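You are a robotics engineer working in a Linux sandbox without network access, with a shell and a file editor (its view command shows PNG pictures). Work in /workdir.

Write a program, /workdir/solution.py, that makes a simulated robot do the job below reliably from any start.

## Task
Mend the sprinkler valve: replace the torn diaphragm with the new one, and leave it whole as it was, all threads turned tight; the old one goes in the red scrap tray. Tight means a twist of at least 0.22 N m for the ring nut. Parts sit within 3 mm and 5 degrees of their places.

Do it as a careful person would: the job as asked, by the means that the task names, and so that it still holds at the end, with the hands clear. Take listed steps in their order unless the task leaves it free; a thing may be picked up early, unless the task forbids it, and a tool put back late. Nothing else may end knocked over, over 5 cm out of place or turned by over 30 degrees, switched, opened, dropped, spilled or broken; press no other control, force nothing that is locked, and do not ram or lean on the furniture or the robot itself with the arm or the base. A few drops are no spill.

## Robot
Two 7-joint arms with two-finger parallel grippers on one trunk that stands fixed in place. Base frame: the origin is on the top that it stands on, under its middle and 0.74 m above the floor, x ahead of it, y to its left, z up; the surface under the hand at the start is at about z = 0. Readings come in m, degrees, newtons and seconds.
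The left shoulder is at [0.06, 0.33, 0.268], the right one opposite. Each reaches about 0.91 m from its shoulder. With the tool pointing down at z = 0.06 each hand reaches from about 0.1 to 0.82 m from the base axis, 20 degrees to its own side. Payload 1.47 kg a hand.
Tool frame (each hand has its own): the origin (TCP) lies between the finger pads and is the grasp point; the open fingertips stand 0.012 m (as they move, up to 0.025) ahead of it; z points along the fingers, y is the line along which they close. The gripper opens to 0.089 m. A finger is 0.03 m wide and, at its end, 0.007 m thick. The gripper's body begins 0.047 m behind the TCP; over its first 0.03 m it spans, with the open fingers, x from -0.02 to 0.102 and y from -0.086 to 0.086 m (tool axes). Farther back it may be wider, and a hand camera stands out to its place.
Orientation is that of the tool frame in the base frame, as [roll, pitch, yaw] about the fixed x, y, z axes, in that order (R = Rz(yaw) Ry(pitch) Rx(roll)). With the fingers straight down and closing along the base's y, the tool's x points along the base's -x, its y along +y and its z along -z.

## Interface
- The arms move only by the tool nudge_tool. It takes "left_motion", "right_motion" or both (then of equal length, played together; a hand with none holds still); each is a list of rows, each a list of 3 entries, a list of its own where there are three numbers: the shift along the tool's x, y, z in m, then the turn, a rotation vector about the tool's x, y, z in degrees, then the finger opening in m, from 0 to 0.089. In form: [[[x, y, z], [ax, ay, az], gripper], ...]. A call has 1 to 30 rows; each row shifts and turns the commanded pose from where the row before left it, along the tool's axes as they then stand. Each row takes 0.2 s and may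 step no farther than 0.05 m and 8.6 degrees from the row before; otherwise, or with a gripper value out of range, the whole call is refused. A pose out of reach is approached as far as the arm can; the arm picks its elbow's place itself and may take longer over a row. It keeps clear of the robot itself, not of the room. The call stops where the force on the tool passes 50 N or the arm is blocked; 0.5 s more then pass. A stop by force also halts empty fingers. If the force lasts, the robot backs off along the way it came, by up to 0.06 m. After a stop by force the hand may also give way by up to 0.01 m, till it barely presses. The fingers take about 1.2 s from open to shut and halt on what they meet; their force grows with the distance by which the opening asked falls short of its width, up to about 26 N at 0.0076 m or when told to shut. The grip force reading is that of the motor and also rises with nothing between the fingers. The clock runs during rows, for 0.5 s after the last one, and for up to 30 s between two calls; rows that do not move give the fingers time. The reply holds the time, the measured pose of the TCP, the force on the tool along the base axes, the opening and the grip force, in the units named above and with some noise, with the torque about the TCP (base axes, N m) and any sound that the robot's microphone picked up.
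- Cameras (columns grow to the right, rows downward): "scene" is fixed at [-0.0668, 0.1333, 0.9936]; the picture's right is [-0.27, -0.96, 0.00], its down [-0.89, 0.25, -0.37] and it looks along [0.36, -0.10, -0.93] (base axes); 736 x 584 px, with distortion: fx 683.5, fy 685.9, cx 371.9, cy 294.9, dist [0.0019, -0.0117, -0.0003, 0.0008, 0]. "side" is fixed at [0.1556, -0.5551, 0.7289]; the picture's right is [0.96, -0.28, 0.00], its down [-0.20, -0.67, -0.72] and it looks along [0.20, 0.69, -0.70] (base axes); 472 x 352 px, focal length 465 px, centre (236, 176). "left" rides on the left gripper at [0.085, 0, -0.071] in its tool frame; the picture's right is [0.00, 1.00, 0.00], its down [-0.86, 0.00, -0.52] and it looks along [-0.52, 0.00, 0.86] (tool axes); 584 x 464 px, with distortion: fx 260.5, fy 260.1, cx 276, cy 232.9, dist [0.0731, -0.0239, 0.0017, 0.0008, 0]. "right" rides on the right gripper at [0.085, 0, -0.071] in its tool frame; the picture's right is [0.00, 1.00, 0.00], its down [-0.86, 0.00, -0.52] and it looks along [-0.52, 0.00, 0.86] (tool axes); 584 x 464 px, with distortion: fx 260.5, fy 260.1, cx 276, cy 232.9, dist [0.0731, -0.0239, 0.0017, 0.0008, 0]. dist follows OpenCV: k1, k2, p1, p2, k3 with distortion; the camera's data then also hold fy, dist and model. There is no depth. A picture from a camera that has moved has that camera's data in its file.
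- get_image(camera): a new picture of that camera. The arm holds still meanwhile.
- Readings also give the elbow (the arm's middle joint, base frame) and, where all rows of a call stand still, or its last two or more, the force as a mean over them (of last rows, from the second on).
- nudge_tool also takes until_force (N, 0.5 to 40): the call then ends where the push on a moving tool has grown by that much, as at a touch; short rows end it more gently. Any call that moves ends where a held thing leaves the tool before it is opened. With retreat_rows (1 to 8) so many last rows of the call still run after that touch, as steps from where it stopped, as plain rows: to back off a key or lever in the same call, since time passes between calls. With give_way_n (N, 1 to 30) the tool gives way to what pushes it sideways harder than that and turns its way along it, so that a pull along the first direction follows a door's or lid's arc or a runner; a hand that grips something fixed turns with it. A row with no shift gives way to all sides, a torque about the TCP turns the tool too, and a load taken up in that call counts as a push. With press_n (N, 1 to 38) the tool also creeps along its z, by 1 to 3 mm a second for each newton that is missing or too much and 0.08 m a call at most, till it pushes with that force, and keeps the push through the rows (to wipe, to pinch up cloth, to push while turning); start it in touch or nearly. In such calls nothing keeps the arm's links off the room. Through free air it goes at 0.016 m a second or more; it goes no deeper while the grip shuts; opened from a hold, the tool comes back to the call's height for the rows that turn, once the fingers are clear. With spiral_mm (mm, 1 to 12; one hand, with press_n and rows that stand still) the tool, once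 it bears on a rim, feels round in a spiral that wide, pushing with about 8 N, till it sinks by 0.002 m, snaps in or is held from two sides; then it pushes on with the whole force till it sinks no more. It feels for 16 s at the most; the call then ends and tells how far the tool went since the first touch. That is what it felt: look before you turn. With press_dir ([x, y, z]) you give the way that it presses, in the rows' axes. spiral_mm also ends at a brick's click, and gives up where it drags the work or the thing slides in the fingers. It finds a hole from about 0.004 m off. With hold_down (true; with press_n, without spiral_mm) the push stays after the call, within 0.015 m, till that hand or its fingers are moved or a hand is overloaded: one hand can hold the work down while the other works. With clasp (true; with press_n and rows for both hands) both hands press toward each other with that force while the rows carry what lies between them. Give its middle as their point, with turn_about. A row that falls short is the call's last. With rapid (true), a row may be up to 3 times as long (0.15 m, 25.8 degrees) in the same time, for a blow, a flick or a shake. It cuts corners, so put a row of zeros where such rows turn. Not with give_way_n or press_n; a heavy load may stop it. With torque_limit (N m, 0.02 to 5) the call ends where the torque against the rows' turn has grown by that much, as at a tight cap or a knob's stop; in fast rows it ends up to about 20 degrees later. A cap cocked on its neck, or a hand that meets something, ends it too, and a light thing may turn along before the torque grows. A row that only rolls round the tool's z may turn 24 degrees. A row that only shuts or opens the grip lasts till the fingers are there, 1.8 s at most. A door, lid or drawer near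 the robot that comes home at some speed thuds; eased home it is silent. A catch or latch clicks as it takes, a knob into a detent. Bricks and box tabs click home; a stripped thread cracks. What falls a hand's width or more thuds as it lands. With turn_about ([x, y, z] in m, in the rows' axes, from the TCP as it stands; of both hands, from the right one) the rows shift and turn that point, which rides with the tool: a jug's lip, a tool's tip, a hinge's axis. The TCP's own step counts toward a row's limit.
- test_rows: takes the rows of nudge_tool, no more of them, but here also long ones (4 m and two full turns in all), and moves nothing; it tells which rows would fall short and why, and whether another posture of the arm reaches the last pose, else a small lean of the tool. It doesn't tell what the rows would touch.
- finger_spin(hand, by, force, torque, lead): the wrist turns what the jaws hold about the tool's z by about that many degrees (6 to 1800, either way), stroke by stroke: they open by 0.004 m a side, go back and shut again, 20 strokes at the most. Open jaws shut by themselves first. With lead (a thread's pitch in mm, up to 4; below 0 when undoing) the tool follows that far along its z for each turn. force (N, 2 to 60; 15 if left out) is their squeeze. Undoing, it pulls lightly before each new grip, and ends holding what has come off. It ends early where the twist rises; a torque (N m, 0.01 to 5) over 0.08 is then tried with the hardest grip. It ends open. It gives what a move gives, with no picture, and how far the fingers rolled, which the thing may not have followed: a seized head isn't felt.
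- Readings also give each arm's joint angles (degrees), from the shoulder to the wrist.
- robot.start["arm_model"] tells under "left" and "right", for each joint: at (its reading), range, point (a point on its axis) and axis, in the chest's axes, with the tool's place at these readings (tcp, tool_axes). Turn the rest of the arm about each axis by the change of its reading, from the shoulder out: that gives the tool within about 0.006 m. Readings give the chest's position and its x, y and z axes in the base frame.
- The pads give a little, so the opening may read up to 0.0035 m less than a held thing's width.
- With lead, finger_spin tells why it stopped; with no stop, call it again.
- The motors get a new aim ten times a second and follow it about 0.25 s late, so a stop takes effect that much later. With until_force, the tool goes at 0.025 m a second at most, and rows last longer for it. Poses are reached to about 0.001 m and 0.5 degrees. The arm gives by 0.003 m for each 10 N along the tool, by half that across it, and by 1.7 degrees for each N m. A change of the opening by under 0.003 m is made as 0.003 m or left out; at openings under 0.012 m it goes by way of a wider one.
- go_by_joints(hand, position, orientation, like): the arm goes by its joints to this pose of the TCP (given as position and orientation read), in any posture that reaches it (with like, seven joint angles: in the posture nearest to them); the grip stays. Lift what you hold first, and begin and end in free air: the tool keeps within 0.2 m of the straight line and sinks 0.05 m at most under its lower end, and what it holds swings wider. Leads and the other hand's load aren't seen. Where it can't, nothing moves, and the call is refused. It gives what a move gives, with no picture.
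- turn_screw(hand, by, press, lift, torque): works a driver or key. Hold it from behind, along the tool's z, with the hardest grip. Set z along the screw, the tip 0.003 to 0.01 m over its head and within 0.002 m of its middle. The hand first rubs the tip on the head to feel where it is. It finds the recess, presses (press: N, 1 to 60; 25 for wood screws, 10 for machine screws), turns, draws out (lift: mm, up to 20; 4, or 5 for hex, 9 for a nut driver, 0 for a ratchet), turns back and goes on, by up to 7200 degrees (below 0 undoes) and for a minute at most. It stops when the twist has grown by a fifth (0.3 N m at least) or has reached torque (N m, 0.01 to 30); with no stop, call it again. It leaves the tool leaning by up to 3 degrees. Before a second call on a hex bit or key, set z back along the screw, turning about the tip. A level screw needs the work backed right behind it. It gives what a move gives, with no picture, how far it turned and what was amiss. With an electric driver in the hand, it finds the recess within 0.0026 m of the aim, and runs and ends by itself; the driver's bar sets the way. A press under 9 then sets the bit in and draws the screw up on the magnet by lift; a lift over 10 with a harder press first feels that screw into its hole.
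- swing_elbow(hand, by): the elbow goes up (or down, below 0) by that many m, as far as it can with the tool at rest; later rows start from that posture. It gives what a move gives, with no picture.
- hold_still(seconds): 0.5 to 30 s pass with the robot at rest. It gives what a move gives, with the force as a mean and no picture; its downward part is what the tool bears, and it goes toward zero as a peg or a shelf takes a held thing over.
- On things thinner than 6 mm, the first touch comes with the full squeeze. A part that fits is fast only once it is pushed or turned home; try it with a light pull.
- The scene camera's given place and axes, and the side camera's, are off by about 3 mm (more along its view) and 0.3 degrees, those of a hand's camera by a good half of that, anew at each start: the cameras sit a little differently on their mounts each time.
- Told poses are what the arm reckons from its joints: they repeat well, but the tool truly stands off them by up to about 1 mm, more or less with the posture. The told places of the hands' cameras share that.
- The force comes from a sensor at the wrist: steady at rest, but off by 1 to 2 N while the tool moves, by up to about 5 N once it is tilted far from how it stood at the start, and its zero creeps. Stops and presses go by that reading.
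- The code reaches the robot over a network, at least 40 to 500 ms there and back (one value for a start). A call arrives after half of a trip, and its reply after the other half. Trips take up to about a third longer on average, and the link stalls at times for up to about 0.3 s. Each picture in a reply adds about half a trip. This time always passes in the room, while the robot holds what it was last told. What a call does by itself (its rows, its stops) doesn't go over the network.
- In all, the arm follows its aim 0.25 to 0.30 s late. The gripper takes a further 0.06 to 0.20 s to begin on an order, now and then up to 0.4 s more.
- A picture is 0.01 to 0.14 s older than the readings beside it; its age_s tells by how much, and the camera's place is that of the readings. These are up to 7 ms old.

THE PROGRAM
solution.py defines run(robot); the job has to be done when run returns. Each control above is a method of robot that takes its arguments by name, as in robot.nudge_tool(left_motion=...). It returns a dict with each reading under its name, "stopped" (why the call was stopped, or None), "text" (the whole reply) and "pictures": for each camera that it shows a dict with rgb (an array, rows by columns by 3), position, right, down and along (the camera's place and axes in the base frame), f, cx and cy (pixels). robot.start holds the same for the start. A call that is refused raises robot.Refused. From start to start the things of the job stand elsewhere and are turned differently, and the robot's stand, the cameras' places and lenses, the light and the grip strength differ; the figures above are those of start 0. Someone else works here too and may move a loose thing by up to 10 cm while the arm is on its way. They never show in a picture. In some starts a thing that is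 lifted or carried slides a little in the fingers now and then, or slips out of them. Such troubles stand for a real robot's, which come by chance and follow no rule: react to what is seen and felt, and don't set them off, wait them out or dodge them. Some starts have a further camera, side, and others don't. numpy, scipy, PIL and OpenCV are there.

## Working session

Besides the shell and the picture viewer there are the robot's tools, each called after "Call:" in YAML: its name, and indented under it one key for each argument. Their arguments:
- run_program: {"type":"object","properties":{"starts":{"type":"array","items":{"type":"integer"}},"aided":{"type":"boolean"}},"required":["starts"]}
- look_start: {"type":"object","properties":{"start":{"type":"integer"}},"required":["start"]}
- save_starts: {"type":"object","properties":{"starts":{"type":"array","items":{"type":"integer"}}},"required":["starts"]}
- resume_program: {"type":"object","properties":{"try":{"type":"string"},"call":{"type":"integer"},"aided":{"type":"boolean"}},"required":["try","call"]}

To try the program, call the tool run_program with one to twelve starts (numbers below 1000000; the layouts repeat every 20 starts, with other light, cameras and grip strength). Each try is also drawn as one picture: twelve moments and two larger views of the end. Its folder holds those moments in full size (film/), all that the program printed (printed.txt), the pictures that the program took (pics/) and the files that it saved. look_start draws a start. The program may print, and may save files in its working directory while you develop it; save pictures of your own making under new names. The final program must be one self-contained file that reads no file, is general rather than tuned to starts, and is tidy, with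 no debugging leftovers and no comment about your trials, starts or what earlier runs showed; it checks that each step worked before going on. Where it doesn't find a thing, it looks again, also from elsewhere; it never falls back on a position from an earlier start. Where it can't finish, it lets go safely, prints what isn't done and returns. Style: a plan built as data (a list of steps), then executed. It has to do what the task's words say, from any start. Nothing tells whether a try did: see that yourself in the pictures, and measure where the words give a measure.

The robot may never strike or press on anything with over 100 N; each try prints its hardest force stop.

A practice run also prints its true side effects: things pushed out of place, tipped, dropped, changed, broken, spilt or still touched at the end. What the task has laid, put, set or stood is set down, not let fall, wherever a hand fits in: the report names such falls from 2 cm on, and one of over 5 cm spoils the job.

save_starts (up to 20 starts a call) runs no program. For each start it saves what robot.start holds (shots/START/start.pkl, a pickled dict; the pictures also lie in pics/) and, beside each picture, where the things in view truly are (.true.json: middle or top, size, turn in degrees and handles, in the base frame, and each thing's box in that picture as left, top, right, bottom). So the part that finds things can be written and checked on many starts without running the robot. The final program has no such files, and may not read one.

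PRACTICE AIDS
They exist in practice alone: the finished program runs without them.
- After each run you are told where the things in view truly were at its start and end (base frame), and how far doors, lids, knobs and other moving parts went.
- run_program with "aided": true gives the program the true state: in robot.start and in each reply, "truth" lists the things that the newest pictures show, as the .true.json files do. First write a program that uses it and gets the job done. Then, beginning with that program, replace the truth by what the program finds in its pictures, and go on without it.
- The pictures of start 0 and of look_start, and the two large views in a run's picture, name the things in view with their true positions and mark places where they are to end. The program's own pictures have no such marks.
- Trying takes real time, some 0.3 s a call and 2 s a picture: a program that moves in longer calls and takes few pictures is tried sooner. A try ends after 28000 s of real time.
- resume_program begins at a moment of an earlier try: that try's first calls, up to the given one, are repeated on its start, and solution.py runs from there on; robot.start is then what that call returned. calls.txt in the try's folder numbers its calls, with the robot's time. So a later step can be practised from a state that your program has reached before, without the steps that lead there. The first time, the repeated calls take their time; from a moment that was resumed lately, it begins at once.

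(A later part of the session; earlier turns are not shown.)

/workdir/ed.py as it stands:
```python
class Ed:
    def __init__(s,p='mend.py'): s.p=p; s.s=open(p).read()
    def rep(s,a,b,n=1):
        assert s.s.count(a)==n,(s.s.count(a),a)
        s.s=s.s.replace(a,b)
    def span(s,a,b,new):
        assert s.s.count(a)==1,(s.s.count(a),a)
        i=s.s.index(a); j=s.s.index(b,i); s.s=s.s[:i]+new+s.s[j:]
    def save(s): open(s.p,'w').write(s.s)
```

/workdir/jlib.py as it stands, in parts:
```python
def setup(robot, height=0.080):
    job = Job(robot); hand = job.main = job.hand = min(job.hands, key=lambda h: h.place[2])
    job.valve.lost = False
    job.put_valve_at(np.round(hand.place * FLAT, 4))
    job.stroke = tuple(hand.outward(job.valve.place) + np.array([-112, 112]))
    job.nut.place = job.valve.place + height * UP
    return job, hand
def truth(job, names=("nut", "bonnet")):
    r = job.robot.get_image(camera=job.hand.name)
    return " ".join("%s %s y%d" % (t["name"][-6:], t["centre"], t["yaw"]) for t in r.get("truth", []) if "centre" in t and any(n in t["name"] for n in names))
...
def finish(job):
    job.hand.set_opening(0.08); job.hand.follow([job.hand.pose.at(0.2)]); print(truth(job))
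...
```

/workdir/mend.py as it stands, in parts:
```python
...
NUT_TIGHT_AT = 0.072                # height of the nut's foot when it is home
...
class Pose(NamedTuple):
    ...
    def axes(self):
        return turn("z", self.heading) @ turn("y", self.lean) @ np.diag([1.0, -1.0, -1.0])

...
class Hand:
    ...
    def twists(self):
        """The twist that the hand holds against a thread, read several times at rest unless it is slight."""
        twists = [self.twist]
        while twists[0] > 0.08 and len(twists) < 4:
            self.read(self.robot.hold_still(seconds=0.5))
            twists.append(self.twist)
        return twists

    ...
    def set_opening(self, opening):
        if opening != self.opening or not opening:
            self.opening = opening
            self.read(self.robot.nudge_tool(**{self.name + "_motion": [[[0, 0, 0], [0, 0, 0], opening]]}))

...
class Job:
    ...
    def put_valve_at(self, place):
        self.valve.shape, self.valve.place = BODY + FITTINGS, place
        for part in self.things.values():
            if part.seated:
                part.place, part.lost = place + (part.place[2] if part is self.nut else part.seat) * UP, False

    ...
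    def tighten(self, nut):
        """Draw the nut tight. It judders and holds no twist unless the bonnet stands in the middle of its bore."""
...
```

Call:
run_program:
  starts: [262,263,268,265,273,274,275,276,277,278,290,292]

```text
start 262: the program ran to its end; ended at 449 s after 266 calls; force stops 0; side effects: none; picture: runs/093_start262/film.png
truly, at the start (base frame, m): new diaphragm middle [0.188, -0.1, 0.014], turned 41.0 degrees; valve bonnet middle [0.38, 0.12, 0.107], turned -90.0 degrees; ring nut middle [0.38, 0.12, 0.082], turned -90.0 degrees; red scrap tray top [0.325, -0.149, 0.004], turned -165.0 degrees; red scrap tray middle [0.325, -0.149, 0.013], turned -165.0 degrees; leaflet middle [0.624, 0.082, 0.133], turned -106.0 degrees
truly, at the end (base frame, m): new diaphragm middle [0.381, 0.12, 0.084], turned 42.0 degrees; valve bonnet middle [0.38, 0.12, 0.107], turned -82.0 degrees; ring nut middle [0.38, 0.12, 0.082], turned 115.0 degrees; torn diaphragm middle [0.325, -0.149, 0.018], turned -88.0 degrees; red scrap tray top [0.325, -0.149, 0.004], turned -165.0 degrees; leaflet middle [0.624, 0.082, 0.133], turned -106.0 degrees; red scrap tray middle [0.325, -0.149, 0.013], turned -165.0 degrees
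set aside bonnet: it slipped out of the fingers; trying again
The nut holds a twist of 0.77 N m.
The valve is mended and tight, and the torn diaphragm is in the scrap tray.

start 263: the program ran to its end; ended at 523 s after 456 calls; force stops 0; side effects: none; picture: runs/093_start263/film.png
truly, at the start (base frame, m): new diaphragm middle [0.126, -0.197, 0.014], turned 17.0 degrees; valve bonnet middle [0.23, 0.12, 0.107], turned -90.0 degrees; ring nut middle [0.23, 0.12, 0.082], turned -90.0 degrees; red scrap tray top [0.127, 0.087, 0.004], turned -96.0 degrees; leaflet middle [0.464, 0.17, 0.133], turned -94.0 degrees
truly, at the end (base frame, m): new diaphragm middle [0.23, 0.12, 0.084], turned 19.0 degrees; valve bonnet middle [0.23, 0.12, 0.107], turned -89.0 degrees; ring nut middle [0.23, 0.12, 0.082], turned 130.0 degrees; torn diaphragm middle [0.126, 0.088, 0.018], turned -90.0 degrees; red scrap tray top [0.127, 0.087, 0.004], turned -96.0 degrees; red scrap tray middle [0.127, 0.087, 0.013], turned -96.0 degrees; leaflet middle [0.464, 0.17, 0.133], turned -94.0 degrees
insert new diaphragm: it is not where it was; trying again
insert new diaphragm: the arm did not get where it was sent; trying again
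insert new diaphragm: the arm did not get where it was sent; trying again
insert new diaphragm: it is not between the fingers; trying again
insert new diaphragm: it has to be taken anew, straight and by the main hand; trying again
The nut holds a twist of 0.75 N m.
The valve is mended and tight, and the torn diaphragm is in the scrap tray.

start 268: the program ran to its end; ended at 501 s after 258 calls; force stops 0; side effects: none; picture: runs/093_start268/film.png
truly, at the start (base frame, m): new diaphragm middle [0.231, -0.328, 0.014], turned -93.0 degrees; valve bonnet middle [0.23, 0.07, 0.107], turned -90.0 degrees; ring nut middle [0.23, 0.07, 0.082], turned -90.0 degrees; red scrap tray top [0.258, -0.146, 0.004], turned -6.0 degrees; leaflet middle [0.485, 0.102, 0.133], turned -99.0 degrees; red scrap tray middle [0.258, -0.146, 0.013], turned -6.0 degrees
truly, at the end (base frame, m): valve bonnet middle [0.23, 0.07, 0.107], turned -91.0 degrees; ring nut middle [0.23, 0.07, 0.082], turned 130.0 degrees; torn diaphragm middle [0.258, -0.146, 0.018], turned -85.0 degrees; red scrap tray top [0.258, -0.146, 0.004], turned -6.0 degrees; leaflet middle [0.485, 0.102, 0.133], turned -99.0 degrees; red scrap tray middle [0.258, -0.146, 0.013], turned -6.0 degrees
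insert new diaphragm: it is not where it was; trying again
The nut holds a twist of 0.64 N m.
The valve is mended and tight, and the torn diaphragm is in the scrap tray.

start 265: the program ran to its end; ended at 484 s after 267 calls; force stops 0; side effects: none; picture: runs/093_start265/film.png
truly, at the start (base frame, m): new diaphragm middle [0.184, -0.094, 0.014], turned 170.0 degrees; valve bonnet middle [0.38, 0.12, 0.107], turned -90.0 degrees; ring nut middle [0.38, 0.12, 0.082], turned -90.0 degrees; red scrap tray top [0.4, -0.074, 0.004], turned 8.0 degrees; red scrap tray middle [0.4, -0.074, 0.013], turned 8.0 degrees; leaflet middle [0.604, 0.171, 0.133], turned -85.0 degrees
truly, at the end (base frame, m): new diaphragm middle [0.38, 0.12, 0.084], turned 171.0 degrees; valve bonnet middle [0.38, 0.12, 0.107], turned -90.0 degrees; ring nut middle [0.38, 0.12, 0.082], turned 115.0 degrees; torn diaphragm middle [0.401, -0.075, 0.018], turned -90.0 degrees; red scrap tray top [0.4, -0.074, 0.004], turned 8.0 degrees; leaflet middle [0.604, 0.171, 0.133], turned -85.0 degrees; red scrap tray middle [0.4, -0.074, 0.013], turned 8.0 degrees
insert new diaphragm: it is not where it was; trying again
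The nut holds a twist of 0.40 N m.
The valve is mended and tight, and the torn diaphragm is in the scrap tray.

start 273: the program ran to its end; ended at 488 s after 263 calls; force stops 0; side effects: none; picture: runs/093_start273/film.png
truly, at the start (base frame, m): new diaphragm middle [0.212, -0.009, 0.014], turned 147.0 degrees; valve bonnet middle [0.38, 0.12, 0.107], turned -90.0 degrees; ring nut middle [0.38, 0.12, 0.082], turned -90.0 degrees; red scrap tray top [0.282, -0.142, 0.004], turned -131.0 degrees; red scrap tray middle [0.282, -0.142, 0.013], turned -131.0 degrees; leaflet middle [0.607, 0.096, 0.133], turned -106.0 degrees
truly, at the end (base frame, m): new diaphragm middle [0.38, 0.12, 0.084], turned 147.0 degrees; valve bonnet middle [0.38, 0.12, 0.107], turned -90.0 degrees; ring nut middle [0.38, 0.12, 0.082], turned 130.0 degrees; torn diaphragm middle [0.282, -0.142, 0.018], turned -105.0 degrees; red scrap tray top [0.282, -0.142, 0.004], turned -131.0 degrees; leaflet middle [0.607, 0.096, 0.133], turned -106.0 degrees; red scrap tray middle [0.282, -0.142, 0.013], turned -131.0 degrees
insert new diaphragm: it is not where it was; trying again
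The nut holds a twist of 0.43 N m.
The valve is mended and tight, and the torn diaphragm is in the scrap tray.

start 274: the program ran to its end; ended at 582 s after 331 calls; force stops 0; side effects: none; picture: runs/093_start274/film.png
truly, at the start (base frame, m): new diaphragm middle [0.289, -0.11, 0.014], turned -34.0 degrees; valve bonnet middle [0.33, 0.12, 0.107], turned -90.0 degrees; ring nut middle [0.33, 0.12, 0.082], turned -90.0 degrees; red scrap tray top [0.39, -0.15, 0.004], turned -90.0 degrees; leaflet middle [0.542, 0.233, 0.133], turned -91.0 degrees; red scrap tray middle [0.39, -0.15, 0.013], turned -90.0 degrees
truly, at the end (base frame, m): new diaphragm middle [0.33, 0.12, 0.084], turned -34.0 degrees; valve bonnet middle [0.33, 0.12, 0.107], turned -90.0 degrees; ring nut middle [0.33, 0.12, 0.082], turned 115.0 degrees; torn diaphragm middle [0.391, -0.149, 0.018], turned -89.0 degrees; red scrap tray top [0.39, -0.15, 0.004], turned -90.0 degrees; leaflet middle [0.542, 0.233, 0.133], turned -91.0 degrees; red scrap tray middle [0.39, -0.15, 0.013], turned -90.0 degrees
insert new diaphragm: it is not where it was; trying again
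tighten ring nut: the nut does not hold a steady twist; trying again
The nut holds a twist of 0.77 N m.
The valve is mended and tight, and the torn diaphragm is in the scrap tray.

start 275: the program ran to its end; ended at 441 s after 260 calls; force stops 0; side effects: none; picture: runs/093_start275/film.png
truly, at the start (base frame, m): new diaphragm middle [0.147, 0.031, 0.014], turned 69.0 degrees; valve bonnet middle [0.23, 0.07, 0.107], turned -90.0 degrees; ring nut middle [0.23, 0.07, 0.082], turned -90.0 degrees; red scrap tray top [0.186, -0.182, 0.004], turned -153.0 degrees; leaflet middle [0.472, -0.028, 0.133], turned -100.0 degrees; red scrap tray middle [0.186, -0.182, 0.013], turned -153.0 degrees
truly, at the end (base frame, m): new diaphragm middle [0.23, 0.07, 0.084], turned 69.0 degrees; valve bonnet middle [0.23, 0.07, 0.107], turned -90.0 degrees; ring nut middle [0.23, 0.07, 0.082], turned 129.0 degrees; torn diaphragm middle [0.186, -0.18, 0.018], turned -90.0 degrees; red scrap tray top [0.186, -0.182, 0.004], turned -153.0 degrees; leaflet middle [0.472, -0.028, 0.133], turned -100.0 degrees; red scrap tray middle [0.186, -0.182, 0.013], turned -153.0 degrees
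The nut holds a twist of 0.49 N m.
The valve is mended and tight, and the torn diaphragm is in the scrap tray.

start 276: the program ran to its end; ended at 625 s after 347 calls; force stops 0; side effects: none; picture: runs/093_start276/film.png
truly, at the start (base frame, m): new diaphragm middle [0.128, -0.024, 0.014], turned 162.0 degrees; valve bonnet middle [0.33, 0.12, 0.107], turned -90.0 degrees; ring nut middle [0.33, 0.12, 0.082], turned -90.0 degrees; red scrap tray top [0.279, -0.174, 0.004], turned 150.0 degrees; leaflet middle [0.575, 0.032, 0.133], turned -93.0 degrees; red scrap tray middle [0.279, -0.174, 0.013], turned 150.0 degrees
truly, at the end (base frame, m): new diaphragm middle [0.33, 0.12, 0.084], turned 161.0 degrees; valve bonnet middle [0.33, 0.12, 0.107], turned 110.0 degrees; ring nut middle [0.33, 0.12, 0.082], turned 129.0 degrees; torn diaphragm middle [0.279, -0.175, 0.018], turned -90.0 degrees; red scrap tray top [0.279, -0.174, 0.004], turned 150.0 degrees; leaflet middle [0.575, 0.032, 0.133], turned -93.0 degrees; red scrap tray middle [0.279, -0.174, 0.013], turned 150.0 degrees
insert spring: it is not where it was; trying again
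insert bonnet: it did not sink into its seat; trying again
insert bonnet: it slipped out of the fingers; trying again
insert bonnet: the fingers did not get hold of it; trying again
insert bonnet: it has to be taken anew, straight and by the main hand; trying again
insert bonnet: it has to be taken anew, straight and by the main hand; trying again
The nut holds a twist of 0.58 N m.
The valve is mended and tight, and the torn diaphragm is in the scrap tray.

start 277: the program ran to its end; ended at 755 s after 379 calls; force stops 0; side effects: none; picture: runs/093_start277/film.png
truly, at the start (base frame, m): new diaphragm middle [0.061, -0.209, 0.014], turned 3.0 degrees; valve bonnet middle [0.18, 0.07, 0.107], turned -90.0 degrees; ring nut middle [0.18, 0.07, 0.082], turned -90.0 degrees; red scrap tray top [0.24, -0.2, 0.004], turned -90.0 degrees; leaflet middle [0.391, 0.101, 0.133], turned -96.0 degrees
truly, at the end (base frame, m): new diaphragm middle [0.18, 0.07, 0.084], turned 77.0 degrees; valve bonnet middle [0.18, 0.07, 0.107], turned -91.0 degrees; ring nut middle [0.18, 0.07, 0.082], turned 110.0 degrees; torn diaphragm middle [0.24, -0.202, 0.018], turned -90.0 degrees; red scrap tray top [0.24, -0.2, 0.004], turned -90.0 degrees; leaflet middle [0.391, 0.101, 0.133], turned -96.0 degrees; red scrap tray middle [0.24, -0.2, 0.013], turned -90.0 degrees
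insert new diaphragm: it is not where it was; trying again
insert new diaphragm: the arm did not get where it was sent; trying again
insert new diaphragm: it has to be taken anew, straight and by the main hand; trying again
tighten ring nut: the nut does not hold a steady twist; trying again
The nut holds a twist of 0.70 N m.
The valve is mended and tight, and the torn diaphragm is in the scrap tray.

start 278: the program ran to its end; ended at 456 s after 248 calls; force stops 0; side effects: none; picture: runs/093_start278/film.png
truly, at the start (base frame, m): new diaphragm middle [0.316, 0.018, 0.014], turned 141.0 degrees; valve bonnet middle [0.23, 0.07, 0.107], turned -90.0 degrees; ring nut middle [0.23, 0.07, 0.082], turned -90.0 degrees; red scrap tray top [0.29, -0.2, 0.004], turned -90.0 degrees; leaflet middle [0.494, 0.038, 0.133], turned -80.0 degrees; red scrap tray middle [0.29, -0.2, 0.013], turned -90.0 degrees
truly, at the end (base frame, m): new diaphragm middle [0.23, 0.07, 0.084], turned 139.0 degrees; valve bonnet middle [0.23, 0.07, 0.107], turned -89.0 degrees; ring nut middle [0.23, 0.07, 0.082], turned 129.0 degrees; torn diaphragm middle [0.289, -0.2, 0.018], turned -85.0 degrees; red scrap tray top [0.29, -0.2, 0.004], turned -90.0 degrees; leaflet middle [0.494, 0.038, 0.133], turned -80.0 degrees; red scrap tray middle [0.29, -0.2, 0.013], turned -90.0 degrees
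The nut holds a twist of 0.49 N m.
The valve is mended and tight, and the torn diaphragm is in the scrap tray.

start 290: the program ran to its end; ended at 499 s after 293 calls; force stops 0; side effects: none; picture: runs/093_start290/film.png
truly, at the start (base frame, m): new diaphragm middle [0.089, -0.048, 0.014], turned 15.0 degrees; valve bonnet middle [0.23, 0.17, 0.107], turned -90.0 degrees; ring nut middle [0.23, 0.17, 0.082], turned -90.0 degrees; red scrap tray top [0.202, -0.103, 0.004], turned 90.0 degrees; leaflet middle [0.453, 0.2, 0.133], turned -76.0 degrees
truly, at the end (base frame, m): new diaphragm middle [0.229, 0.17, 0.084], turned 16.0 degrees; valve bonnet middle [0.23, 0.17, 0.107], turned -92.0 degrees; ring nut middle [0.23, 0.17, 0.082], turned 113.0 degrees; torn diaphragm middle [0.203, -0.102, 0.018], turned -91.0 degrees; red scrap tray top [0.202, -0.103, 0.004], turned 90.0 degrees; leaflet middle [0.453, 0.2, 0.133], turned -76.0 degrees; red scrap tray middle [0.202, -0.103, 0.013], turned 90.0 degrees
insert new diaphragm: it is not where it was; trying again
insert new diaphragm: it has to be taken anew, straight and by the main hand; trying again
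insert bonnet: it is not where it was; trying again
The nut holds a twist of 0.70 N m.
The valve is mended and tight, and the torn diaphragm is in the scrap tray.

start 292: the program ran to its end; ended at 463 s after 269 calls; force stops 0; side effects: none; picture: runs/093_start292/film.png
truly, at the start (base frame, m): new diaphragm middle [0.327, 0.154, 0.014], turned -153.0 degrees; valve bonnet middle [0.23, 0.22, 0.107], turned -90.0 degrees; ring nut middle [0.23, 0.22, 0.082], turned -90.0 degrees; red scrap tray top [0.29, -0.05, 0.004], turned -90.0 degrees; red scrap tray middle [0.29, -0.05, 0.013], turned -90.0 degrees; leaflet middle [0.513, 0.301, 0.133], turned -86.0 degrees
truly, at the end (base frame, m): new diaphragm middle [0.23, 0.22, 0.084], turned -153.0 degrees; valve bonnet middle [0.23, 0.22, 0.107], turned -90.0 degrees; ring nut middle [0.23, 0.22, 0.082], turned 114.0 degrees; torn diaphragm middle [0.291, -0.049, 0.018], turned -90.0 degrees; red scrap tray top [0.29, -0.049, 0.004], turned -90.0 degrees; leaflet middle [0.513, 0.301, 0.133], turned -86.0 degrees; red scrap tray middle [0.29, -0.049, 0.013], turned -90.0 degrees
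The nut holds a twist of 0.29 N m.
The valve is mended and tight, and the torn diaphragm is in the scrap tray.
```

```bash
cd /workdir; for s in 262 263 268 265 273 274 275 276 277 278 290 292; do echo "== $s"; sed -n "/STEP ('tighten'/,\$p" runs/093_start$s/trace.txt | grep -E "TWIST|trying" | sed 's/ *twists TWIST //' | tr '\n' ' ' | sed 's/, / /g'; echo; done; grep -il "crack\|sound" runs/093_*/trace.txt
```

```text
== 262
[0.02] [0.01] [0.02] [0.02] [0.01] [0.02] [0.02] [0.07] [0.26 0.23 0.19 0.17] [0.36 0.27 0.34 0.32] [0.35 0.34 0.33 0.3] [0.82 0.8 0.82 0.77] 
== 263
[-0.01] [-0.04] [0.01] [0.04] [0.05] [0.05] [0.05] [0.13 0.1 0.1 0.1] [0.2 0.18 0.18 0.18] [0.3 0.27 0.28 0.27] [-0.01] [0.75 0.73 0.73 0.71] [0.75 0.72 0.61 0.69] [0.78 0.76 0.75 0.75] 
== 268
[-0.04] [0.04] [0.01] [0.01] [0.05] [0.03] [0.02] [0.08] [0.26 0.24 0.2 0.23] [0.37 0.28 0.26 0.28] [-0.03] [0.79 0.81 0.78 0.78] [0.62 0.52 0.52 0.51] [0.78 0.7 0.74 0.64] 
== 265
[0.02] [0.05] [0.04] [0.01] [0.01] [0.01] [0.02] [0.11 0.06 0.04 0.03] [0.27 0.26 0.22 0.3] [0.36 0.34 0.34 0.23] [0.38 0.33 0.29 0.25] [0.76 0.7 0.71 0.76] [0.56 0.55 0.54 0.52] [0.5 0.44 0.42 0.4] 
== 273
[0.03] [0.04] [0.05] [0.06] [0.04] [0.07] [0.05] [0.09 0.03 0.02 0.02] [0.32 0.28 0.27 0.26] [0.34 0.33 0.29 0.3] [0.06] [0.46 0.41 0.39 0.45] [0.69 0.68 0.63 0.61] [0.49 0.47 0.43 0.48] 
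== 274
[0.03] [-0.01] [-0.04] [0.03] [0.04] [0.03] [0.02] [0.03] [-0.03] [0.02] [0.03] [-0.01] [0.02] [0.02] [0.9 0.67 0.57 0.47] [0.54 0.35 0.19 0.12] [0.57 0.38 0.5 0.22] [0.56 0.23 0.24 0.03] [0.55 0.15 0.22 0.08] tighten ring nut: the nut does not hold a steady twist; trying again [0.01] [0.02] [0.04] [0.0] [0.0] [0.06] [0.22 0.23 0.22 0.2] [0.32 0.22 0.25 0.2] [0.03] [0.68 0.65 0.68 0.65] [0.8 0.74 0.75 0.75] [0.81 0.82 0.77 0.78] 
== 275
[0.0] [0.01] [0.03] [0.01] [0.01] [0.02] [0.04] [0.09 0.07 0.07 0.07] [0.26 0.21 0.22 0.22] [0.34 0.07 -0.08 0.17] [0.25 0.28 0.25 0.3] [0.53 0.5 0.5 0.5] [0.77 0.75 0.73 0.73] [0.5 0.52 0.49 0.5] 
== 276
[0.02] [0.02] [0.05] [0.03] [0.03] [0.03] [0.02] [0.04] [0.29 0.23 0.24 0.19] [0.36 0.38 0.37 0.38] [0.38 0.33 0.39 0.36] [0.66 0.61 0.63 0.58] 
== 277
[0.08] [0.08] [0.0] [-0.02] [0.01] [0.05] [0.05] [-0.02] [0.07] [-0.03] [0.05] [0.06] [0.06] [0.14 0.09 -0.07 0.14] [0.64 0.69 0.36 0.38] [0.64 0.45 -0.03 0.14] [0.75 0.36 0.13 0.28] [0.62 0.28 0.1 0.25] [0.65 0.31 0.18 0.2] tighten ring nut: the nut does not hold a steady twist; trying again [0.76 0.78 0.7 0.67] [0.44 0.38 0.37 0.38] [0.73 0.72 0.7 0.7] 
== 278
[0.04] [-0.03] [-0.05] [0.03] [0.0] [-0.03] [-0.05] [-0.04] [0.29 0.16 0.14 0.16] [0.05] [0.49 0.49 0.49 0.45] [0.59 0.58 0.53 0.53] [0.55 0.5 0.54 0.49] 
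== 290
[0.04] [0.05] [0.05] [0.05] [0.04] [0.04] [0.05] [0.16 0.15 0.15 0.14] [0.05] [0.36 0.37 0.35 0.31] [0.05] [0.59 0.55 0.53 0.62] [0.38 0.33 0.32 0.25] [0.73 0.68 0.71 0.63] [0.4 0.28 0.27 0.29] [0.76 0.71 0.7 0.71] 
== 292
[0.03] [0.03] [0.01] [0.03] [0.04] [0.04] [0.04] [0.09 0.07 0.06 0.07] [0.24 0.27 0.25 0.25] [0.03] [0.52 0.46 0.49 0.46] [0.7 0.73 0.67 0.71] [0.38 0.32 0.29 0.31] 
```

```bash
cd /workdir; sed -n "/STEP ('screw_on'/,\$p" runs/093_start277/trace.txt | grep -v "line_up\|test" | cut -c1-210 | awk 'NR<45 || /turn_nut|TWIST|trying|middle_of|torque_limit/' | head -130
```

```text
STEP ('screw_on', 'ring nut') call 198 t 396.9
      #200 t404 l 25r  p[0.3278, 0.4526, 0.0829] w0.0747 F[0.1, 0.0, 0.1] Tz0.01 j4,7 [163, 28]  
    approach ('left', [0.3273, 0.4533, 0.0263], 47, 22, 0)
      #201 pic left []
    search grey [('0.84', [0.328, 0.453, 0.0], [0.0, -0.0, 1.0]), ('0.14', [0.394, 0.284, 0.0], [0.0, -0.0, 1.0])]
    spot ('ring nut', True, [0.3276, 0.4532, 0.0])
      #202 t409 l 16r {'until_force': 5} p[0.3284, 0.4527, 0.0266] w0.0747 F[0.3, -0.2, -0.1] Tz0.02 j4,7 [164, 25]  
      #203 pic left []
    fit Q0.69 [0.3272, 0.453, 0.0] shift [-0.4, -0.2, 0.0]
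      #205 t412 l 6r {'torque_limit': 1.0} p[0.3283, 0.4525, 0.0263] w0.0747 F[0.1, 0.0, 0.0] Tz0.00 j4,7 [164, -63]  
      #206 t415 l 1r  p[0.3282, 0.4528, 0.0263] w0.0587 F[0.0, 0.1, 0.2] Tz0.01 j4,7 [164, -63]  
      #207 t416 l 1r  p[0.3282, 0.4528, 0.0263] w0.0747 F[0.0, 0.1, 0.0] Tz0.01 j4,7 [164, -63]  
      #208 t419 l 6r {'torque_limit': 1.0} p[0.3279, 0.4531, 0.0261] w0.0747 F[0.1, -0.1, 0.2] Tz0.02 j4,7 [165, 25]  
      #209 t421 l 1r  p[0.328, 0.4532, 0.0262] w0.0587 F[0.2, 0.0, 0.3] Tz0.01 j4,7 [165, 25]  
      #210 t423 l 3r {'until_force': 40} p[0.3278, 0.4532, 0.0408] w0.0587 F[0.3, 0.2, -0.2] Tz0.01 j4,7 [165, 26]  
      #212 t430 l 29r  p[0.1791, 0.0707, 0.1815] w0.0587 F[0.3, 0.1, -0.5] Tz0.01 j4,7 [155, 94]  
    approach ('left', [0.18, 0.0706, 0.1064], 47, 112, 0.0)
      #213 t435 l 25r {'until_force': 4} p[0.1797, 0.0702, 0.1062] w0.0587 F[0.3, 0.2, 0.6] Tz0.04 j4,7 [162, 94] stopped in row 23 (left hand): the force on the tool changed by as much as  
    lower ('gap -0.2', 'xy err', [-0.3, -0.4], 'foot', [-0.2, -0.0, 26.2])
      #214 t437 l 1r  p[0.1789, 0.0706, 0.1059] w0.0747 F[0.2, 0.0, 0.1] Tz0.02 j4,7 [162, 94]  
      #215 t438 l 1r  p[0.1789, 0.0705, 0.106] w0.0747 F[0.3, 0.1, 0.1] Tz0.02 j4,7 [162, 94]  
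      #216 t440 l 2r {'torque_limit': 1.0} p[0.1789, 0.0705, 0.106] w0.0747 F[0.2, 0.1, 0.2] Tz0.01 j4,7 [162, 94]  
      #217 t442 l 1r  p[0.1795, 0.07, 0.1064] w0.0587 F[0.1, -0.1, 0.4] Tz0.03 j4,7 [162, 94]  
      #218 t448 l 28r {'torque_limit': 0.25} p[0.1806, 0.0704, 0.1046] w0.0587 F[4.2, 3.5, 3.3] Tz0.06 j4,7 [163, -109]  
    turn_nut (-224, False, np.float64(78.13))
      #219 t450 l 1r  p[0.1806, 0.0705, 0.1046] w0.0747 F[0.3, -0.1, 0.2] Tz0.01 j4,7 [163, -109]  
      #220 t454 l 12r {'torque_limit': 1.0} p[0.1792, 0.0702, 0.1032] w0.0747 F[0.3, -0.3, 0.2] Tz0.02 j4,7 [162, 93]  
      #221 t456 l 1r  p[0.1794, 0.0698, 0.1035] w0.0587 F[0.2, -0.2, 0.5] Tz0.02 j4,7 [162, 93]  
      #222 t463 l 28r {'torque_limit': 0.25} p[0.1807, 0.0703, 0.1014] w0.0587 F[4.8, 0.7, 1.6] Tz0.05 j4,7 [163, -109]  
    turn_nut (-224, False, np.float64(76.27))
      #223 t465 l 1r  p[0.1807, 0.0704, 0.1014] w0.0752 F[0.4, -0.1, 0.2] Tz0.02 j4,7 [163, -110]  
      #224 t469 l 12r {'torque_limit': 1.0} p[0.1797, 0.0702, 0.1004] w0.0752 F[0.1, -0.5, 0.0] Tz0.03 j4,7 [162, 93]  
      #225 t471 l 1r  p[0.1797, 0.0699, 0.1007] w0.0585 F[0.1, -0.5, 0.2] Tz0.03 j4,7 [162, 93]  
      #226 t478 l 28r {'torque_limit': 0.25} p[0.1806, 0.0704, 0.0988] w0.0585 F[7.1, 0.0, 0.4] Tz0.07 j4,7 [164, -109]  
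    turn_nut (-224, False, np.float64(74.4))
      #227 t480 l 1r  p[0.1805, 0.0704, 0.0987] w0.0747 F[0.2, 0.0, 0.3] Tz0.02 j4,7 [164, -110]  
      #228 t483 l 12r {'torque_limit': 1.0} p[0.1794, 0.0706, 0.1003] w0.0747 F[0.0, -0.2, 0.0] Tz0.02 j4,7 [163, 93]  
      #229 t486 l 1r  p[0.1795, 0.0697, 0.1004] w0.0587 F[2.2, -3.6, 0.1] Tz0.07 j4,7 [162, 92]  
      #230 t489 l 14r {'torque_limit': 0.25} p[0.1795, 0.0712, 0.0996] w0.0587 F[2.1, 3.0, 1.4] Tz0.08 j4,7 [163, -4]  
    turn_nut (-108, False, np.float64(73.5))
STEP ('tighten', 'ring nut') call 230 t 489.3
      #231 t491 l 1r  p[0.1795, 0.0712, 0.0995] w0.0747 F[0.0, -0.2, 0.5] Tz0.02 j4,7 [163, -4]  
      #232 t494 l 11r {'torque_limit': 1.0} p[0.1791, 0.0704, 0.1185] w0.0747 F[0.1, -0.5, 0.2] Tz0.01 j4,7 [162, -110]  
      #233 t497 l 1r  p[0.1791, 0.0704, 0.1185] w0.0335 F[0.0, -0.2, 0.5] Tz0.01 j4,7 [162, -110]  
    middle_of_play [179.86, 70.33, 98.0]
      #242 t511 l 6r {'torque_limit': 1.0} p[0.1798, 0.0701, 0.1183] w0.0460 F[-0.1, -0.3, 0.1] Tz0.02 j4,7 [162, -28]  
    middle_of_play [179.8, 70.33, 98.0]
      #252 t527 l 2r {'torque_limit': 1.0} p[0.1796, 0.0702, 0.1191] w0.0460 F[0.1, -0.5, 0.1] Tz0.01 j4,7 [162, -28]  
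      #264 t549 l 6r {'torque_limit': 1.0} p[0.1797, 0.0701, 0.1194] w0.0460 F[0.0, -0.2, 0.0] Tz0.01 j4,7 [162, -109]  
      #269 t561 l 16r {'torque_limit': 1.0} p[0.1802, 0.0705, 0.1003] w0.0752 F[0.0, -0.5, 0.2] Tz0.02 j4,7 [163, 93]  
    turn_nut (-12, False, np.float64(73.4))
    twists TWIST [0.08]
    turn_nut (-12, False, np.float64(73.3))
    twists TWIST [0.08]
    turn_nut (-12, False, np.float64(73.2))
    twists TWIST [0.0]
    turn_nut (-12, False, np.float64(73.1))
    twists TWIST [-0.02]
    turn_nut (-12, False, np.float64(73.0))
    twists TWIST [0.01]
    turn_nut (-12, False, np.float64(72.9))
    twists TWIST [0.05]
    turn_nut (-12, False, np.float64(72.8))
    twists TWIST [0.05]
    turn_nut (-12, False, np.float64(72.7))
    twists TWIST [-0.02]
    turn_nut (-12, False, np.float64(72.6))
    twists TWIST [0.07]
    turn_nut (-12, False, np.float64(72.5))
    twists TWIST [-0.03]
    turn_nut (-12, False, np.float64(72.4))
    twists TWIST [0.05]
    turn_nut (-12, False, np.float64(72.3))
    twists TWIST [0.06]
    turn_nut (-12, False, np.float64(72.2))
    twists TWIST [0.06]
    turn_nut (-12, False, np.float64(72.1))
    twists TWIST [0.14, 0.09, -0.07, 0.14]
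    turn_nut (-6, False, np.float64(72.05))
    twists TWIST [0.64, 0.69, 0.36, 0.38]
    turn_nut (-6, False, np.float64(72.0))
    twists TWIST [0.64, 0.45, -0.03, 0.14]
    turn_nut (-6, False, np.float64(72.0))
    twists TWIST [0.75, 0.36, 0.13, 0.28]
    turn_nut (-6, False, np.float64(72.0))
    twists TWIST [0.62, 0.28, 0.1, 0.25]
    turn_nut (-6, False, np.float64(72.0))
    twists TWIST [0.65, 0.31, 0.18, 0.2]
tighten ring nut: the nut does not hold a steady twist; trying again
      #309 t621 l 3r {'torque_limit': 1.0} p[0.1792, 0.0699, 0.0985] w0.0747 F[0.2, -0.2, 0.0] Tz0.02 j4,7 [164, -109]  
      #311 t630 l 23r {'torque_limit': 1.5} p[0.1796, 0.0703, 0.1008] w0.0587 F[-0.1, -1.6, -0.7] Tz0.02 j4,7 [163, 54]  
    turn_nut (180, False, np.float64(73.5))
      #313 t636 l 14r {'torque_limit': 1.0} p[0.1795, 0.0699, 0.1204] w0.0747 F[0.1, -0.4, 0.1] Tz0.02 j4,7 [162, -108]  
    middle_of_play [179.79, 70.42, 98.0]
      #323 t652 l 6r {'torque_limit': 1.0} p[0.18, 0.0709, 0.1193] w0.0460 F[0.1, -0.3, 0.0] Tz0.02 j4,7 [162, -28]  
    middle_of_play [179.95, 70.42, 98.0]
      #333 t668 l 2r {'torque_limit': 1.0} p[0.18, 0.0707, 0.1193] w0.0460 F[0.0, -0.3, -0.1] Tz0.02 j4,7 [162, -27]  
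      #338 t677 l 6r {'torque_limit': 1.0} p[0.1798, 0.07, 0.1206] w0.0460 F[0.2, -0.4, 0.3] Tz0.02 j4,7 [162, -108]  
      #362 t728 l 16r {'torque_limit': 1.0} p[0.18, 0.0704, 0.099] w0.0747 F[-0.1, -0.3, 0.3] Tz0.02 j4,7 [163, 95]  
    turn_nut (-12, False, np.float64(73.4))
    twists TWIST [0.76, 0.78, 0.7, 0.67]
    turn_nut (-6, False, np.float64(73.35))
    twists TWIST [0.44, 0.38, 0.37, 0.38]
    turn_nut (-6, False, np.float64(73.3))
    twists TWIST [0.73, 0.72, 0.7, 0.7]
```

```bash
cd /workdir; sed -n "/#30[0-9] /p;/#31[0-4] /p" runs/093_start277/trace.txt | cut -c1-200; cat > body.py <<'EOF'
def run(robot):
    job, hand = setup(robot, NUT_TIGHT_AT)
    job.put_valve_at(np.array([0.1798, 0.07033, 0.0]))
    print(truth(job))
    def wrap(obj, name):
        f = getattr(obj, name)
        def g(*a, **k):
            r = f(*a, **k); print(name, hand.place, hand.twist, truth(job)); return r
        setattr(obj, name, g)
    for o, n in ((job, "regrip_nut"), (job, "turn_nut"), (hand, "middle_of_play"), (hand, "pinch_to"), (hand, "roll_to")):
        wrap(o, n)
    try: job.tighten(job.nut)
    except Retry as e: print(e)
    finish(job)
EOF
cat mend.py jlib.py body.py > solution.py
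```

```text
      #300 t607 l 1r  p[0.1802, 0.0706, 0.0981] w0.0587 F[1.7, -1.7, 0.2] Tz0.62 j4,7 [164, -80]  
      #301 t608 r 0r {'seconds': 0.5} p[0.2797, -0.5001, 0.4006] w0.0887 F[0.0, 0.5, 1.0] Tz-0.01 j4,7 [118, -55]  
      #302 t610 r 0r {'seconds': 0.5} p[0.2797, -0.5001, 0.4006] w0.0887 F[0.3, 0.5, 1.1] Tz-0.01 j4,7 [118, -55]  
      #303 t612 r 0r {'seconds': 0.5} p[0.2797, -0.5001, 0.4006] w0.0887 F[0.1, 0.3, 0.8] Tz0.00 j4,7 [118, -55]  
      #304 t613 l 1r  p[0.1792, 0.0698, 0.0983] w0.0587 F[-4.2, -2.8, 0.0] Tz0.65 j4,7 [164, -84]  
      #305 t614 r 0r {'seconds': 0.5} p[0.2797, -0.5002, 0.4006] w0.0887 F[0.0, 0.8, 1.1] Tz0.00 j4,7 [118, -55]  
      #306 t616 r 0r {'seconds': 0.5} p[0.2797, -0.5001, 0.4006] w0.0887 F[0.3, 0.6, 0.7] Tz0.00 j4,7 [118, -55]  
      #307 t617 r 0r {'seconds': 0.5} p[0.2797, -0.5001, 0.4006] w0.0887 F[0.3, 0.5, 0.9] Tz0.00 j4,7 [118, -55]  
      #308 t619 l 1r  p[0.1795, 0.07, 0.0987] w0.0747 F[0.0, 0.0, -0.2] Tz0.02 j4,7 [164, -85]  
      #309 t621 l 3r {'torque_limit': 1.0} p[0.1792, 0.0699, 0.0985] w0.0747 F[0.2, -0.2, 0.0] Tz0.02 j4,7 [164, -109]  
      #310 t623 l 1r  p[0.1795, 0.0701, 0.0996] w0.0587 F[-0.5, 1.3, 3.0] Tz0.26 j4,7 [164, -109]  
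      #311 t630 l 23r {'torque_limit': 1.5} p[0.1796, 0.0703, 0.1008] w0.0587 F[-0.1, -1.6, -0.7] Tz0.02 j4,7 [163, 54]  
      #312 t631 l 1r  p[0.1796, 0.0703, 0.1008] w0.0747 F[-0.2, -0.2, 0.2] Tz0.01 j4,7 [163, 54]  
      #313 t636 l 14r {'torque_limit': 1.0} p[0.1795, 0.0699, 0.1204] w0.0747 F[0.1, -0.4, 0.1] Tz0.02 j4,7 [162, -108]  
      #314 t638 l 1r  p[0.1795, 0.0698, 0.1204] w0.0335 F[0.0, -0.3, 0.1] Tz0.02 j4,7 [162, -108]  
```

Call:
resume_program:
  try: "093_start277"
  call: 307
  aided: true

```text
start 277: the program ran to its end; ended at 757 s after 94 calls; force stops 0; side effects: none; picture: runs/094_start277/film.png
truly, at the start (base frame, m): new diaphragm middle [0.061, -0.209, 0.014], turned 3.0 degrees; valve bonnet middle [0.18, 0.07, 0.107], turned -90.0 degrees; ring nut middle [0.18, 0.07, 0.082], turned -90.0 degrees; red scrap tray top [0.24, -0.2, 0.004], turned -90.0 degrees; leaflet middle [0.391, 0.101, 0.133], turned -96.0 degrees
truly, at the end (base frame, m): new diaphragm middle [0.18, 0.07, 0.084], turned 77.0 degrees; valve bonnet middle [0.18, 0.07, 0.107], turned -90.0 degrees; ring nut middle [0.18, 0.07, 0.082], turned 129.0 degrees; torn diaphragm middle [0.24, -0.202, 0.018], turned -90.0 degrees; red scrap tray top [0.24, -0.2, 0.004], turned -90.0 degrees; leaflet middle [0.391, 0.101, 0.133], turned -96.0 degrees; red scrap tray middle [0.24, -0.2, 0.013], turned -90.0 degrees
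0.07, 0.107] y-90 ng nut [0.18, 0.07, 0.082] y75
regrip_nut [0.1801 0.0705 0.0975] 0.0 bonnet [0.18, 0.07, 0.107] y-90 ng nut [0.18, 0.07, 0.082] y75
turn_nut [0.1787 0.0705 0.0992] -0.03 bonnet [0.18, 0.07, 0.107] y-90 ng nut [0.18, 0.07, 0.083] y-121
roll_to [0.1799 0.0704 0.1194] 0.03 bonnet [0.18, 0.07, 0.107] y-90 ng nut [0.18, 0.07, 0.083] y-121
middle_of_play [0.1806 0.0702 0.1193] 0.02 bonnet [0.18, 0.07, 0.107] y-90 ng nut [0.18, 0.07, 0.083] y-121
roll_to [0.1805 0.0706 0.1194] 0.01 bonnet [0.18, 0.07, 0.107] y-90 ng nut [0.18, 0.07, 0.083] y-121
middle_of_play [0.1806 0.0709 0.1194] 0.01 bonnet [0.181, 0.07, 0.107] y-90 ng nut [0.18, 0.07, 0.083] y-121
roll_to [0.1806 0.0709 0.1194] 0.02 bonnet [0.181, 0.07, 0.107] y-90 ng nut [0.18, 0.07, 0.083] y-121
pinch_to [0.1802 0.0707 0.1192] 0.02 bonnet [0.18, 0.07, 0.107] y-90 ng nut [0.18, 0.07, 0.083] y-121
roll_to [0.1798 0.0704 0.1191] 0.02 bonnet [0.18, 0.07, 0.107] y-90 ng nut [0.18, 0.07, 0.083] y-121
pinch_to [0.1801 0.0704 0.1193] 0.02 bonnet [0.18, 0.07, 0.107] y-90 ng nut [0.18, 0.07, 0.083] y-121
roll_to [0.1805 0.07   0.1004] 0.03 bonnet [0.18, 0.07, 0.107] y-90 ng nut [0.18, 0.07, 0.083] y-121
regrip_nut [0.18   0.0704 0.1005] -0.02 bonnet [0.18, 0.07, 0.107] y-90 ng nut [0.18, 0.07, 0.083] y-121
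turn_nut [0.18   0.0705 0.1004] -0.01 bonnet [0.18, 0.07, 0.107] y-90 ng nut [0.18, 0.07, 0.083] y-132
turn_nut [0.18   0.0705 0.1001] 0.06 bonnet [0.18, 0.07, 0.107] y-90 ng nut [0.18, 0.07, 0.083] y-144
turn_nut [0.1798 0.0703 0.0999] 0.04 bonnet [0.18, 0.07, 0.107] y-90 ng nut [0.18, 0.07, 0.083] y-157
turn_nut [0.1799 0.0703 0.0998] 0.07 bonnet [0.18, 0.07, 0.107] y-90 ng nut [0.18, 0.07, 0.082] y-169
turn_nut [0.1798 0.0703 0.0997] 0.07 bonnet [0.18, 0.07, 0.107] y-90 ng nut [0.18, 0.07, 0.082] y179
turn_nut [0.1798 0.0703 0.0996] 0.07 bonnet [0.18, 0.07, 0.107] y-90 ng nut [0.18, 0.07, 0.082] y168
turn_nut [0.1798 0.0703 0.0995] 0.07 bonnet [0.18, 0.07, 0.107] y-90 ng nut [0.18, 0.07, 0.082] y156
turn_nut [0.1798 0.0703 0.0994] 0.27 bonnet [0.18, 0.07, 0.107] y-90 ng nut [0.18, 0.07, 0.082] y144
turn_nut [0.1798 0.0703 0.0994] 0.36 bonnet [0.18, 0.07, 0.107] y-90 ng nut [0.18, 0.07, 0.082] y138
turn_nut [0.1801 0.0705 0.0993] 0.36 bonnet [0.18, 0.07, 0.107] y-90 ng nut [0.18, 0.07, 0.082] y132
turn_nut [0.1801 0.0704 0.0993] 0.58 bonnet [0.18, 0.07, 0.107] y-90 ng nut [0.18, 0.07, 0.082] y129
The nut holds a twist of 0.51 N m.
bonnet [0.18, 0.07, 0.107] y-90 ng nut [0.18, 0.07, 0.082] y129
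```

```bash
cd /workdir; ls runs/094_start277/pics | head -5; ls runs/093_start276/pics | tail -12; python3 - <<'EOF'
import cv2, glob, numpy as np
fs = sorted(glob.glob('runs/093_start276/pics/*left.png'))
sel = [fs[1], fs[2], fs[3]] + fs[-9:]
ims = [cv2.imread(f)[60:380,120:440] for f in sel]
rows = [np.hstack(ims[i:i+4]) for i in range(0,12,4)]
cv2.imwrite('tmp/m2.png', np.vstack(rows)); print(sel)
EOF
```

```text
352_left.json
352_left.png
355_left.json
355_left.png
357_left.json
254_left.json
254_left.png
257_left.json
257_left.png
259_left.json
259_left.png
276_left.json
276_left.png
278_left.json
278_left.png
389_left.json
389_left.png
['runs/093_start276/pics/010_left.png', 'runs/093_start276/pics/018_left.png', 'runs/093_start276/pics/023_left.png', 'runs/093_start276/pics/237_left.png', 'runs/093_start276/pics/242_left.png', 'runs/093_start276/pics/248_left.png', 'runs/093_start276/pics/254_left.png', 'runs/093_start276/pics/257_left.png', 'runs/093_start276/pics/259_left.png', 'runs/093_start276/pics/276_left.png', 'runs/093_start276/pics/278_left.png', 'runs/093_start276/pics/389_left.png']
```

View /workdir/tmp/m2.png

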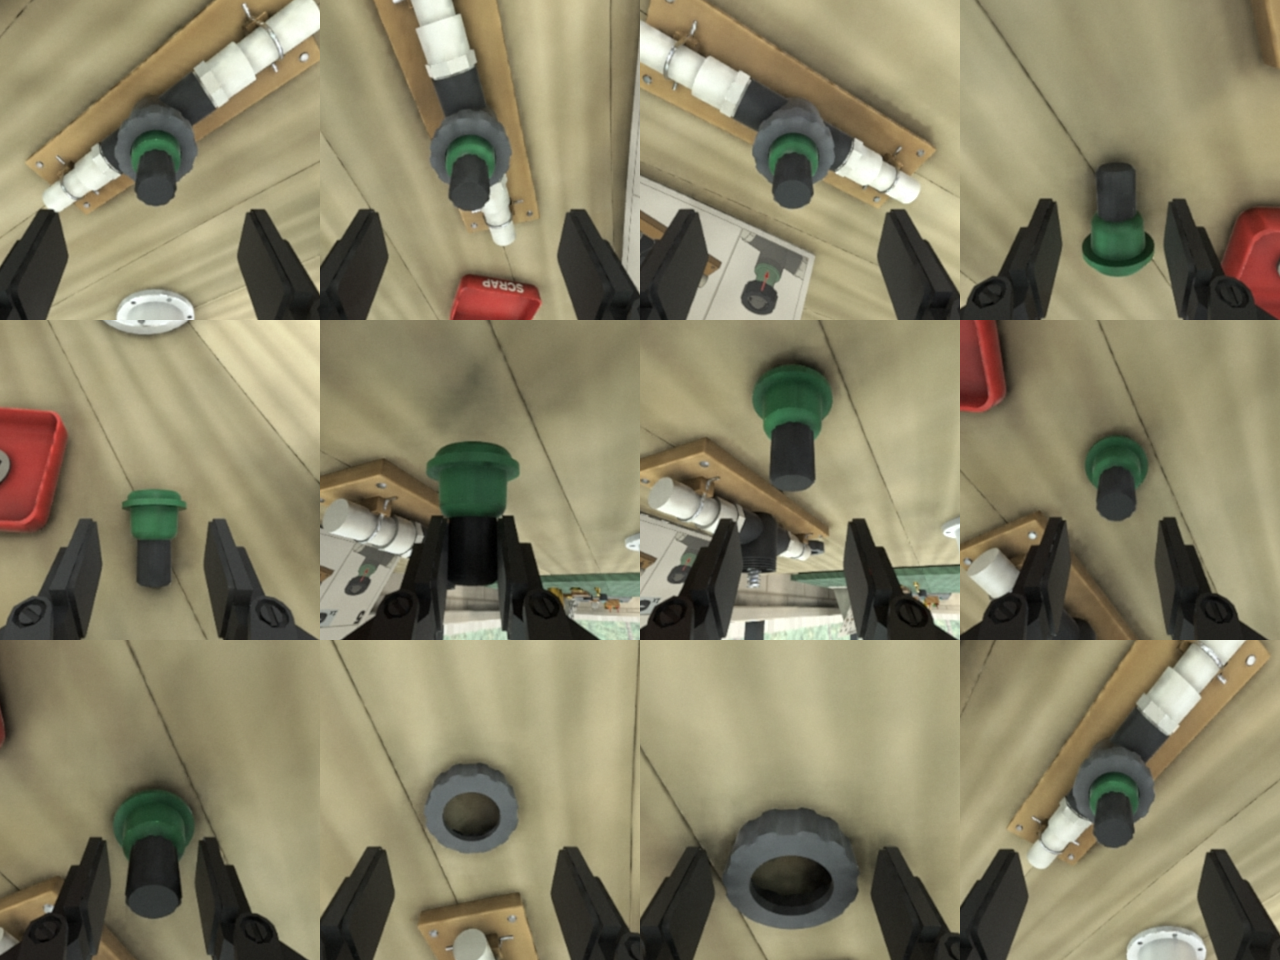

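```bash
cd /workdir; cat > e43.py <<'EOF'
from ed import Ed
e = Ed()
e.rep('''The valve's axis is then felt with the fingers, which also calibrates the hand's camera.
''', '''The valve's axis is then felt with the fingers, which also calibrates the hand's camera.
The nut counts as tight once the wrist reads a steady twist on it.
''')
e.rep('''TIGHT = 0.25                        # N m, with a margin over the 0.22 that is asked
''', '''TIGHT = 0.25                        # N m, with a margin over the 0.22 that is asked
SLIGHT = 0.08                       # N m, more than a nut takes that runs free
''')
e.rep("while twists[0] > 0.08 and", "while twists[0] > SLIGHT and")
e.rep("if hand.twist > 0.08 else", "if hand.twist > SLIGHT else")
e.rep('''        self.twist = reply[self.name + "_torque"][2]
''', '''        self.twist = reply[self.name + "_torque"][2]        # positive where a thread resists being tightened
''')
e.rep('''        """How far a point lies from the middle between the fingers, along the line on which they close."""''',
      '''        """Where a point lies on the line along which the fingers close, from the middle between them."""''')
e.rep('''        across, shift = goal.axes()[:, 1], 0.0
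        self.set_opening(0.0)
        ends = []
''', '''        across, shift, ends = goal.axes()[:, 1], 0.0, []
        self.set_opening(0.0)
''')
e.save()
EOF
python3 e43.py; cp mend.py solution.py; cp mend.py old_mend_095.py; python3 -m py_compile solution.py; python3 -m pyflakes solution.py 2>&1 | head; awk 'length>120' solution.py | wc -l; grep -n "open(\|pickle\|truth" solution.py; sed -n '/def regrip_nut/,/def unscrew/p;/def screw_on/,/def empty_hand/p' solution.py
```

```text
python3.13: No module named pyflakes
0
    def regrip_nut(self, heading):
        self.hand.set_opening(self.nut.grip.opening)
        self.hand.roll_to(self.grip_pose(self.nut, heading))
        self.grip_nut()

    def turn_nut(self, angle, **limits):
        """Turn the gripped nut, following its thread. Tells whether a limit ended the turn."""
        hand, nut, start = self.hand, self.nut, self.hand.pose.heading
        limited = hand.follow([self.grip_pose(nut, start + angle).raised(PITCH * angle / 360)], **limits)
        height = nut.place[2] + PITCH * (hand.pose.heading - start) / 360
        nut.place = self.valve.place + np.clip(height, NUT_TIGHT_AT, nut.seat) * UP
        return limited

    def unscrew(self, nut):
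    def screw_on(self, nut):
        """Set the nut on its thread, unless it is there, and turn it to half a turn short of home."""
        if not nut.seated or nut.place[2] > nut.seat - 0.0005:
            self.insert(nut)
        first, last = self.stroke
        for _ in self.enough_strokes():
            angle = np.clip(360 * (NUT_LOOSE_AT - nut.place[2]) / PITCH, first - last, last - first)
            if abs(angle) < 20:
                return
            self.regrip_nut(first if angle > 0 else last)
            if self.turn_nut(angle, torque_limit=1.5 if angle > 0 else TIGHT) and min(self.hand.twists()) > 0.2:
                break
        self.take_nut_off_again()

    def take_nut_off_again(self):
        self.unscrew(self.nut)
        self.put_down(self.nut)
        raise Retry("the nut did not run down its thread")

    def centre_bonnet(self):
        """Feel the bonnet's play from two sides, just over the nut, and pinch it to the middle of that."""
        hand, opening = self.hand, 0.046
        middle = self.valve.place + 0.098 * UP
        headings = self.stroke[0], self.stroke[0] + 90
        hand.set_opening(self.nut.grip.opening)
        for heading in headings:
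            goal = Pose(middle + 0.0215 * UP, heading)
            hand.roll_to(goal)
            middle = hand.middle_of_play(goal, middle)
            hand.set_opening(opening)
        self.put_valve_at(middle * FLAT)
        for heading in reversed(headings):
            goal = Pose(middle + 0.0215 * UP, heading)
            hand.roll_to(goal)
            hand.pinch_to(goal, middle, opening)

    def ease_nut_home(self):
        """Turn the nut on in small steps. Gives the twists that it holds after each."""
        hand, (first, last) = self.hand, self.stroke
        for _ in self.enough_strokes():
            self.regrip_nut(last)
            while hand.pose.heading > first + 12:
                self.turn_nut(-6 if hand.twist > SLIGHT else -12)
                yield hand.twists()

    def tighten(self, nut):
        """Draw the nut tight. It judders and holds no twist unless the bonnet stands in the middle of its bore."""
        self.screw_on(nut)
        self.centre_bonnet()
        steady = jolts = 0
        for twists in self.ease_nut_home():
            steady = steady + 1 if min(twists) > TIGHT else 0
            jolts += max(twists) > TIGHT
            if steady == 3:
                print(f"The nut holds a twist of {min(twists):.2f} N m.")
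                return
            if jolts - steady > 4:
                raise Retry("the nut does not hold a steady twist")
        self.take_nut_off_again()

    def withdraw(self):
        """Take the hand away, and see that the valve is whole."""
        hand = self.hand
        hand.set_opening(0.08)
        hand.follow([self.grip_pose(self.nut, hand.pose.heading).raised(0.085)], step=0.02)
        quality, place, _ = hand.view().fit(VALVE_TOP, self.valve.place)
        hand.follow([hand.pose.at(0.3)])
        if quality < 0.45 or np.linalg.norm(place - self.valve.place) > 0.003:
            raise GiveUp("the closed valve does not look as it did")

    def empty_hand(self):
```

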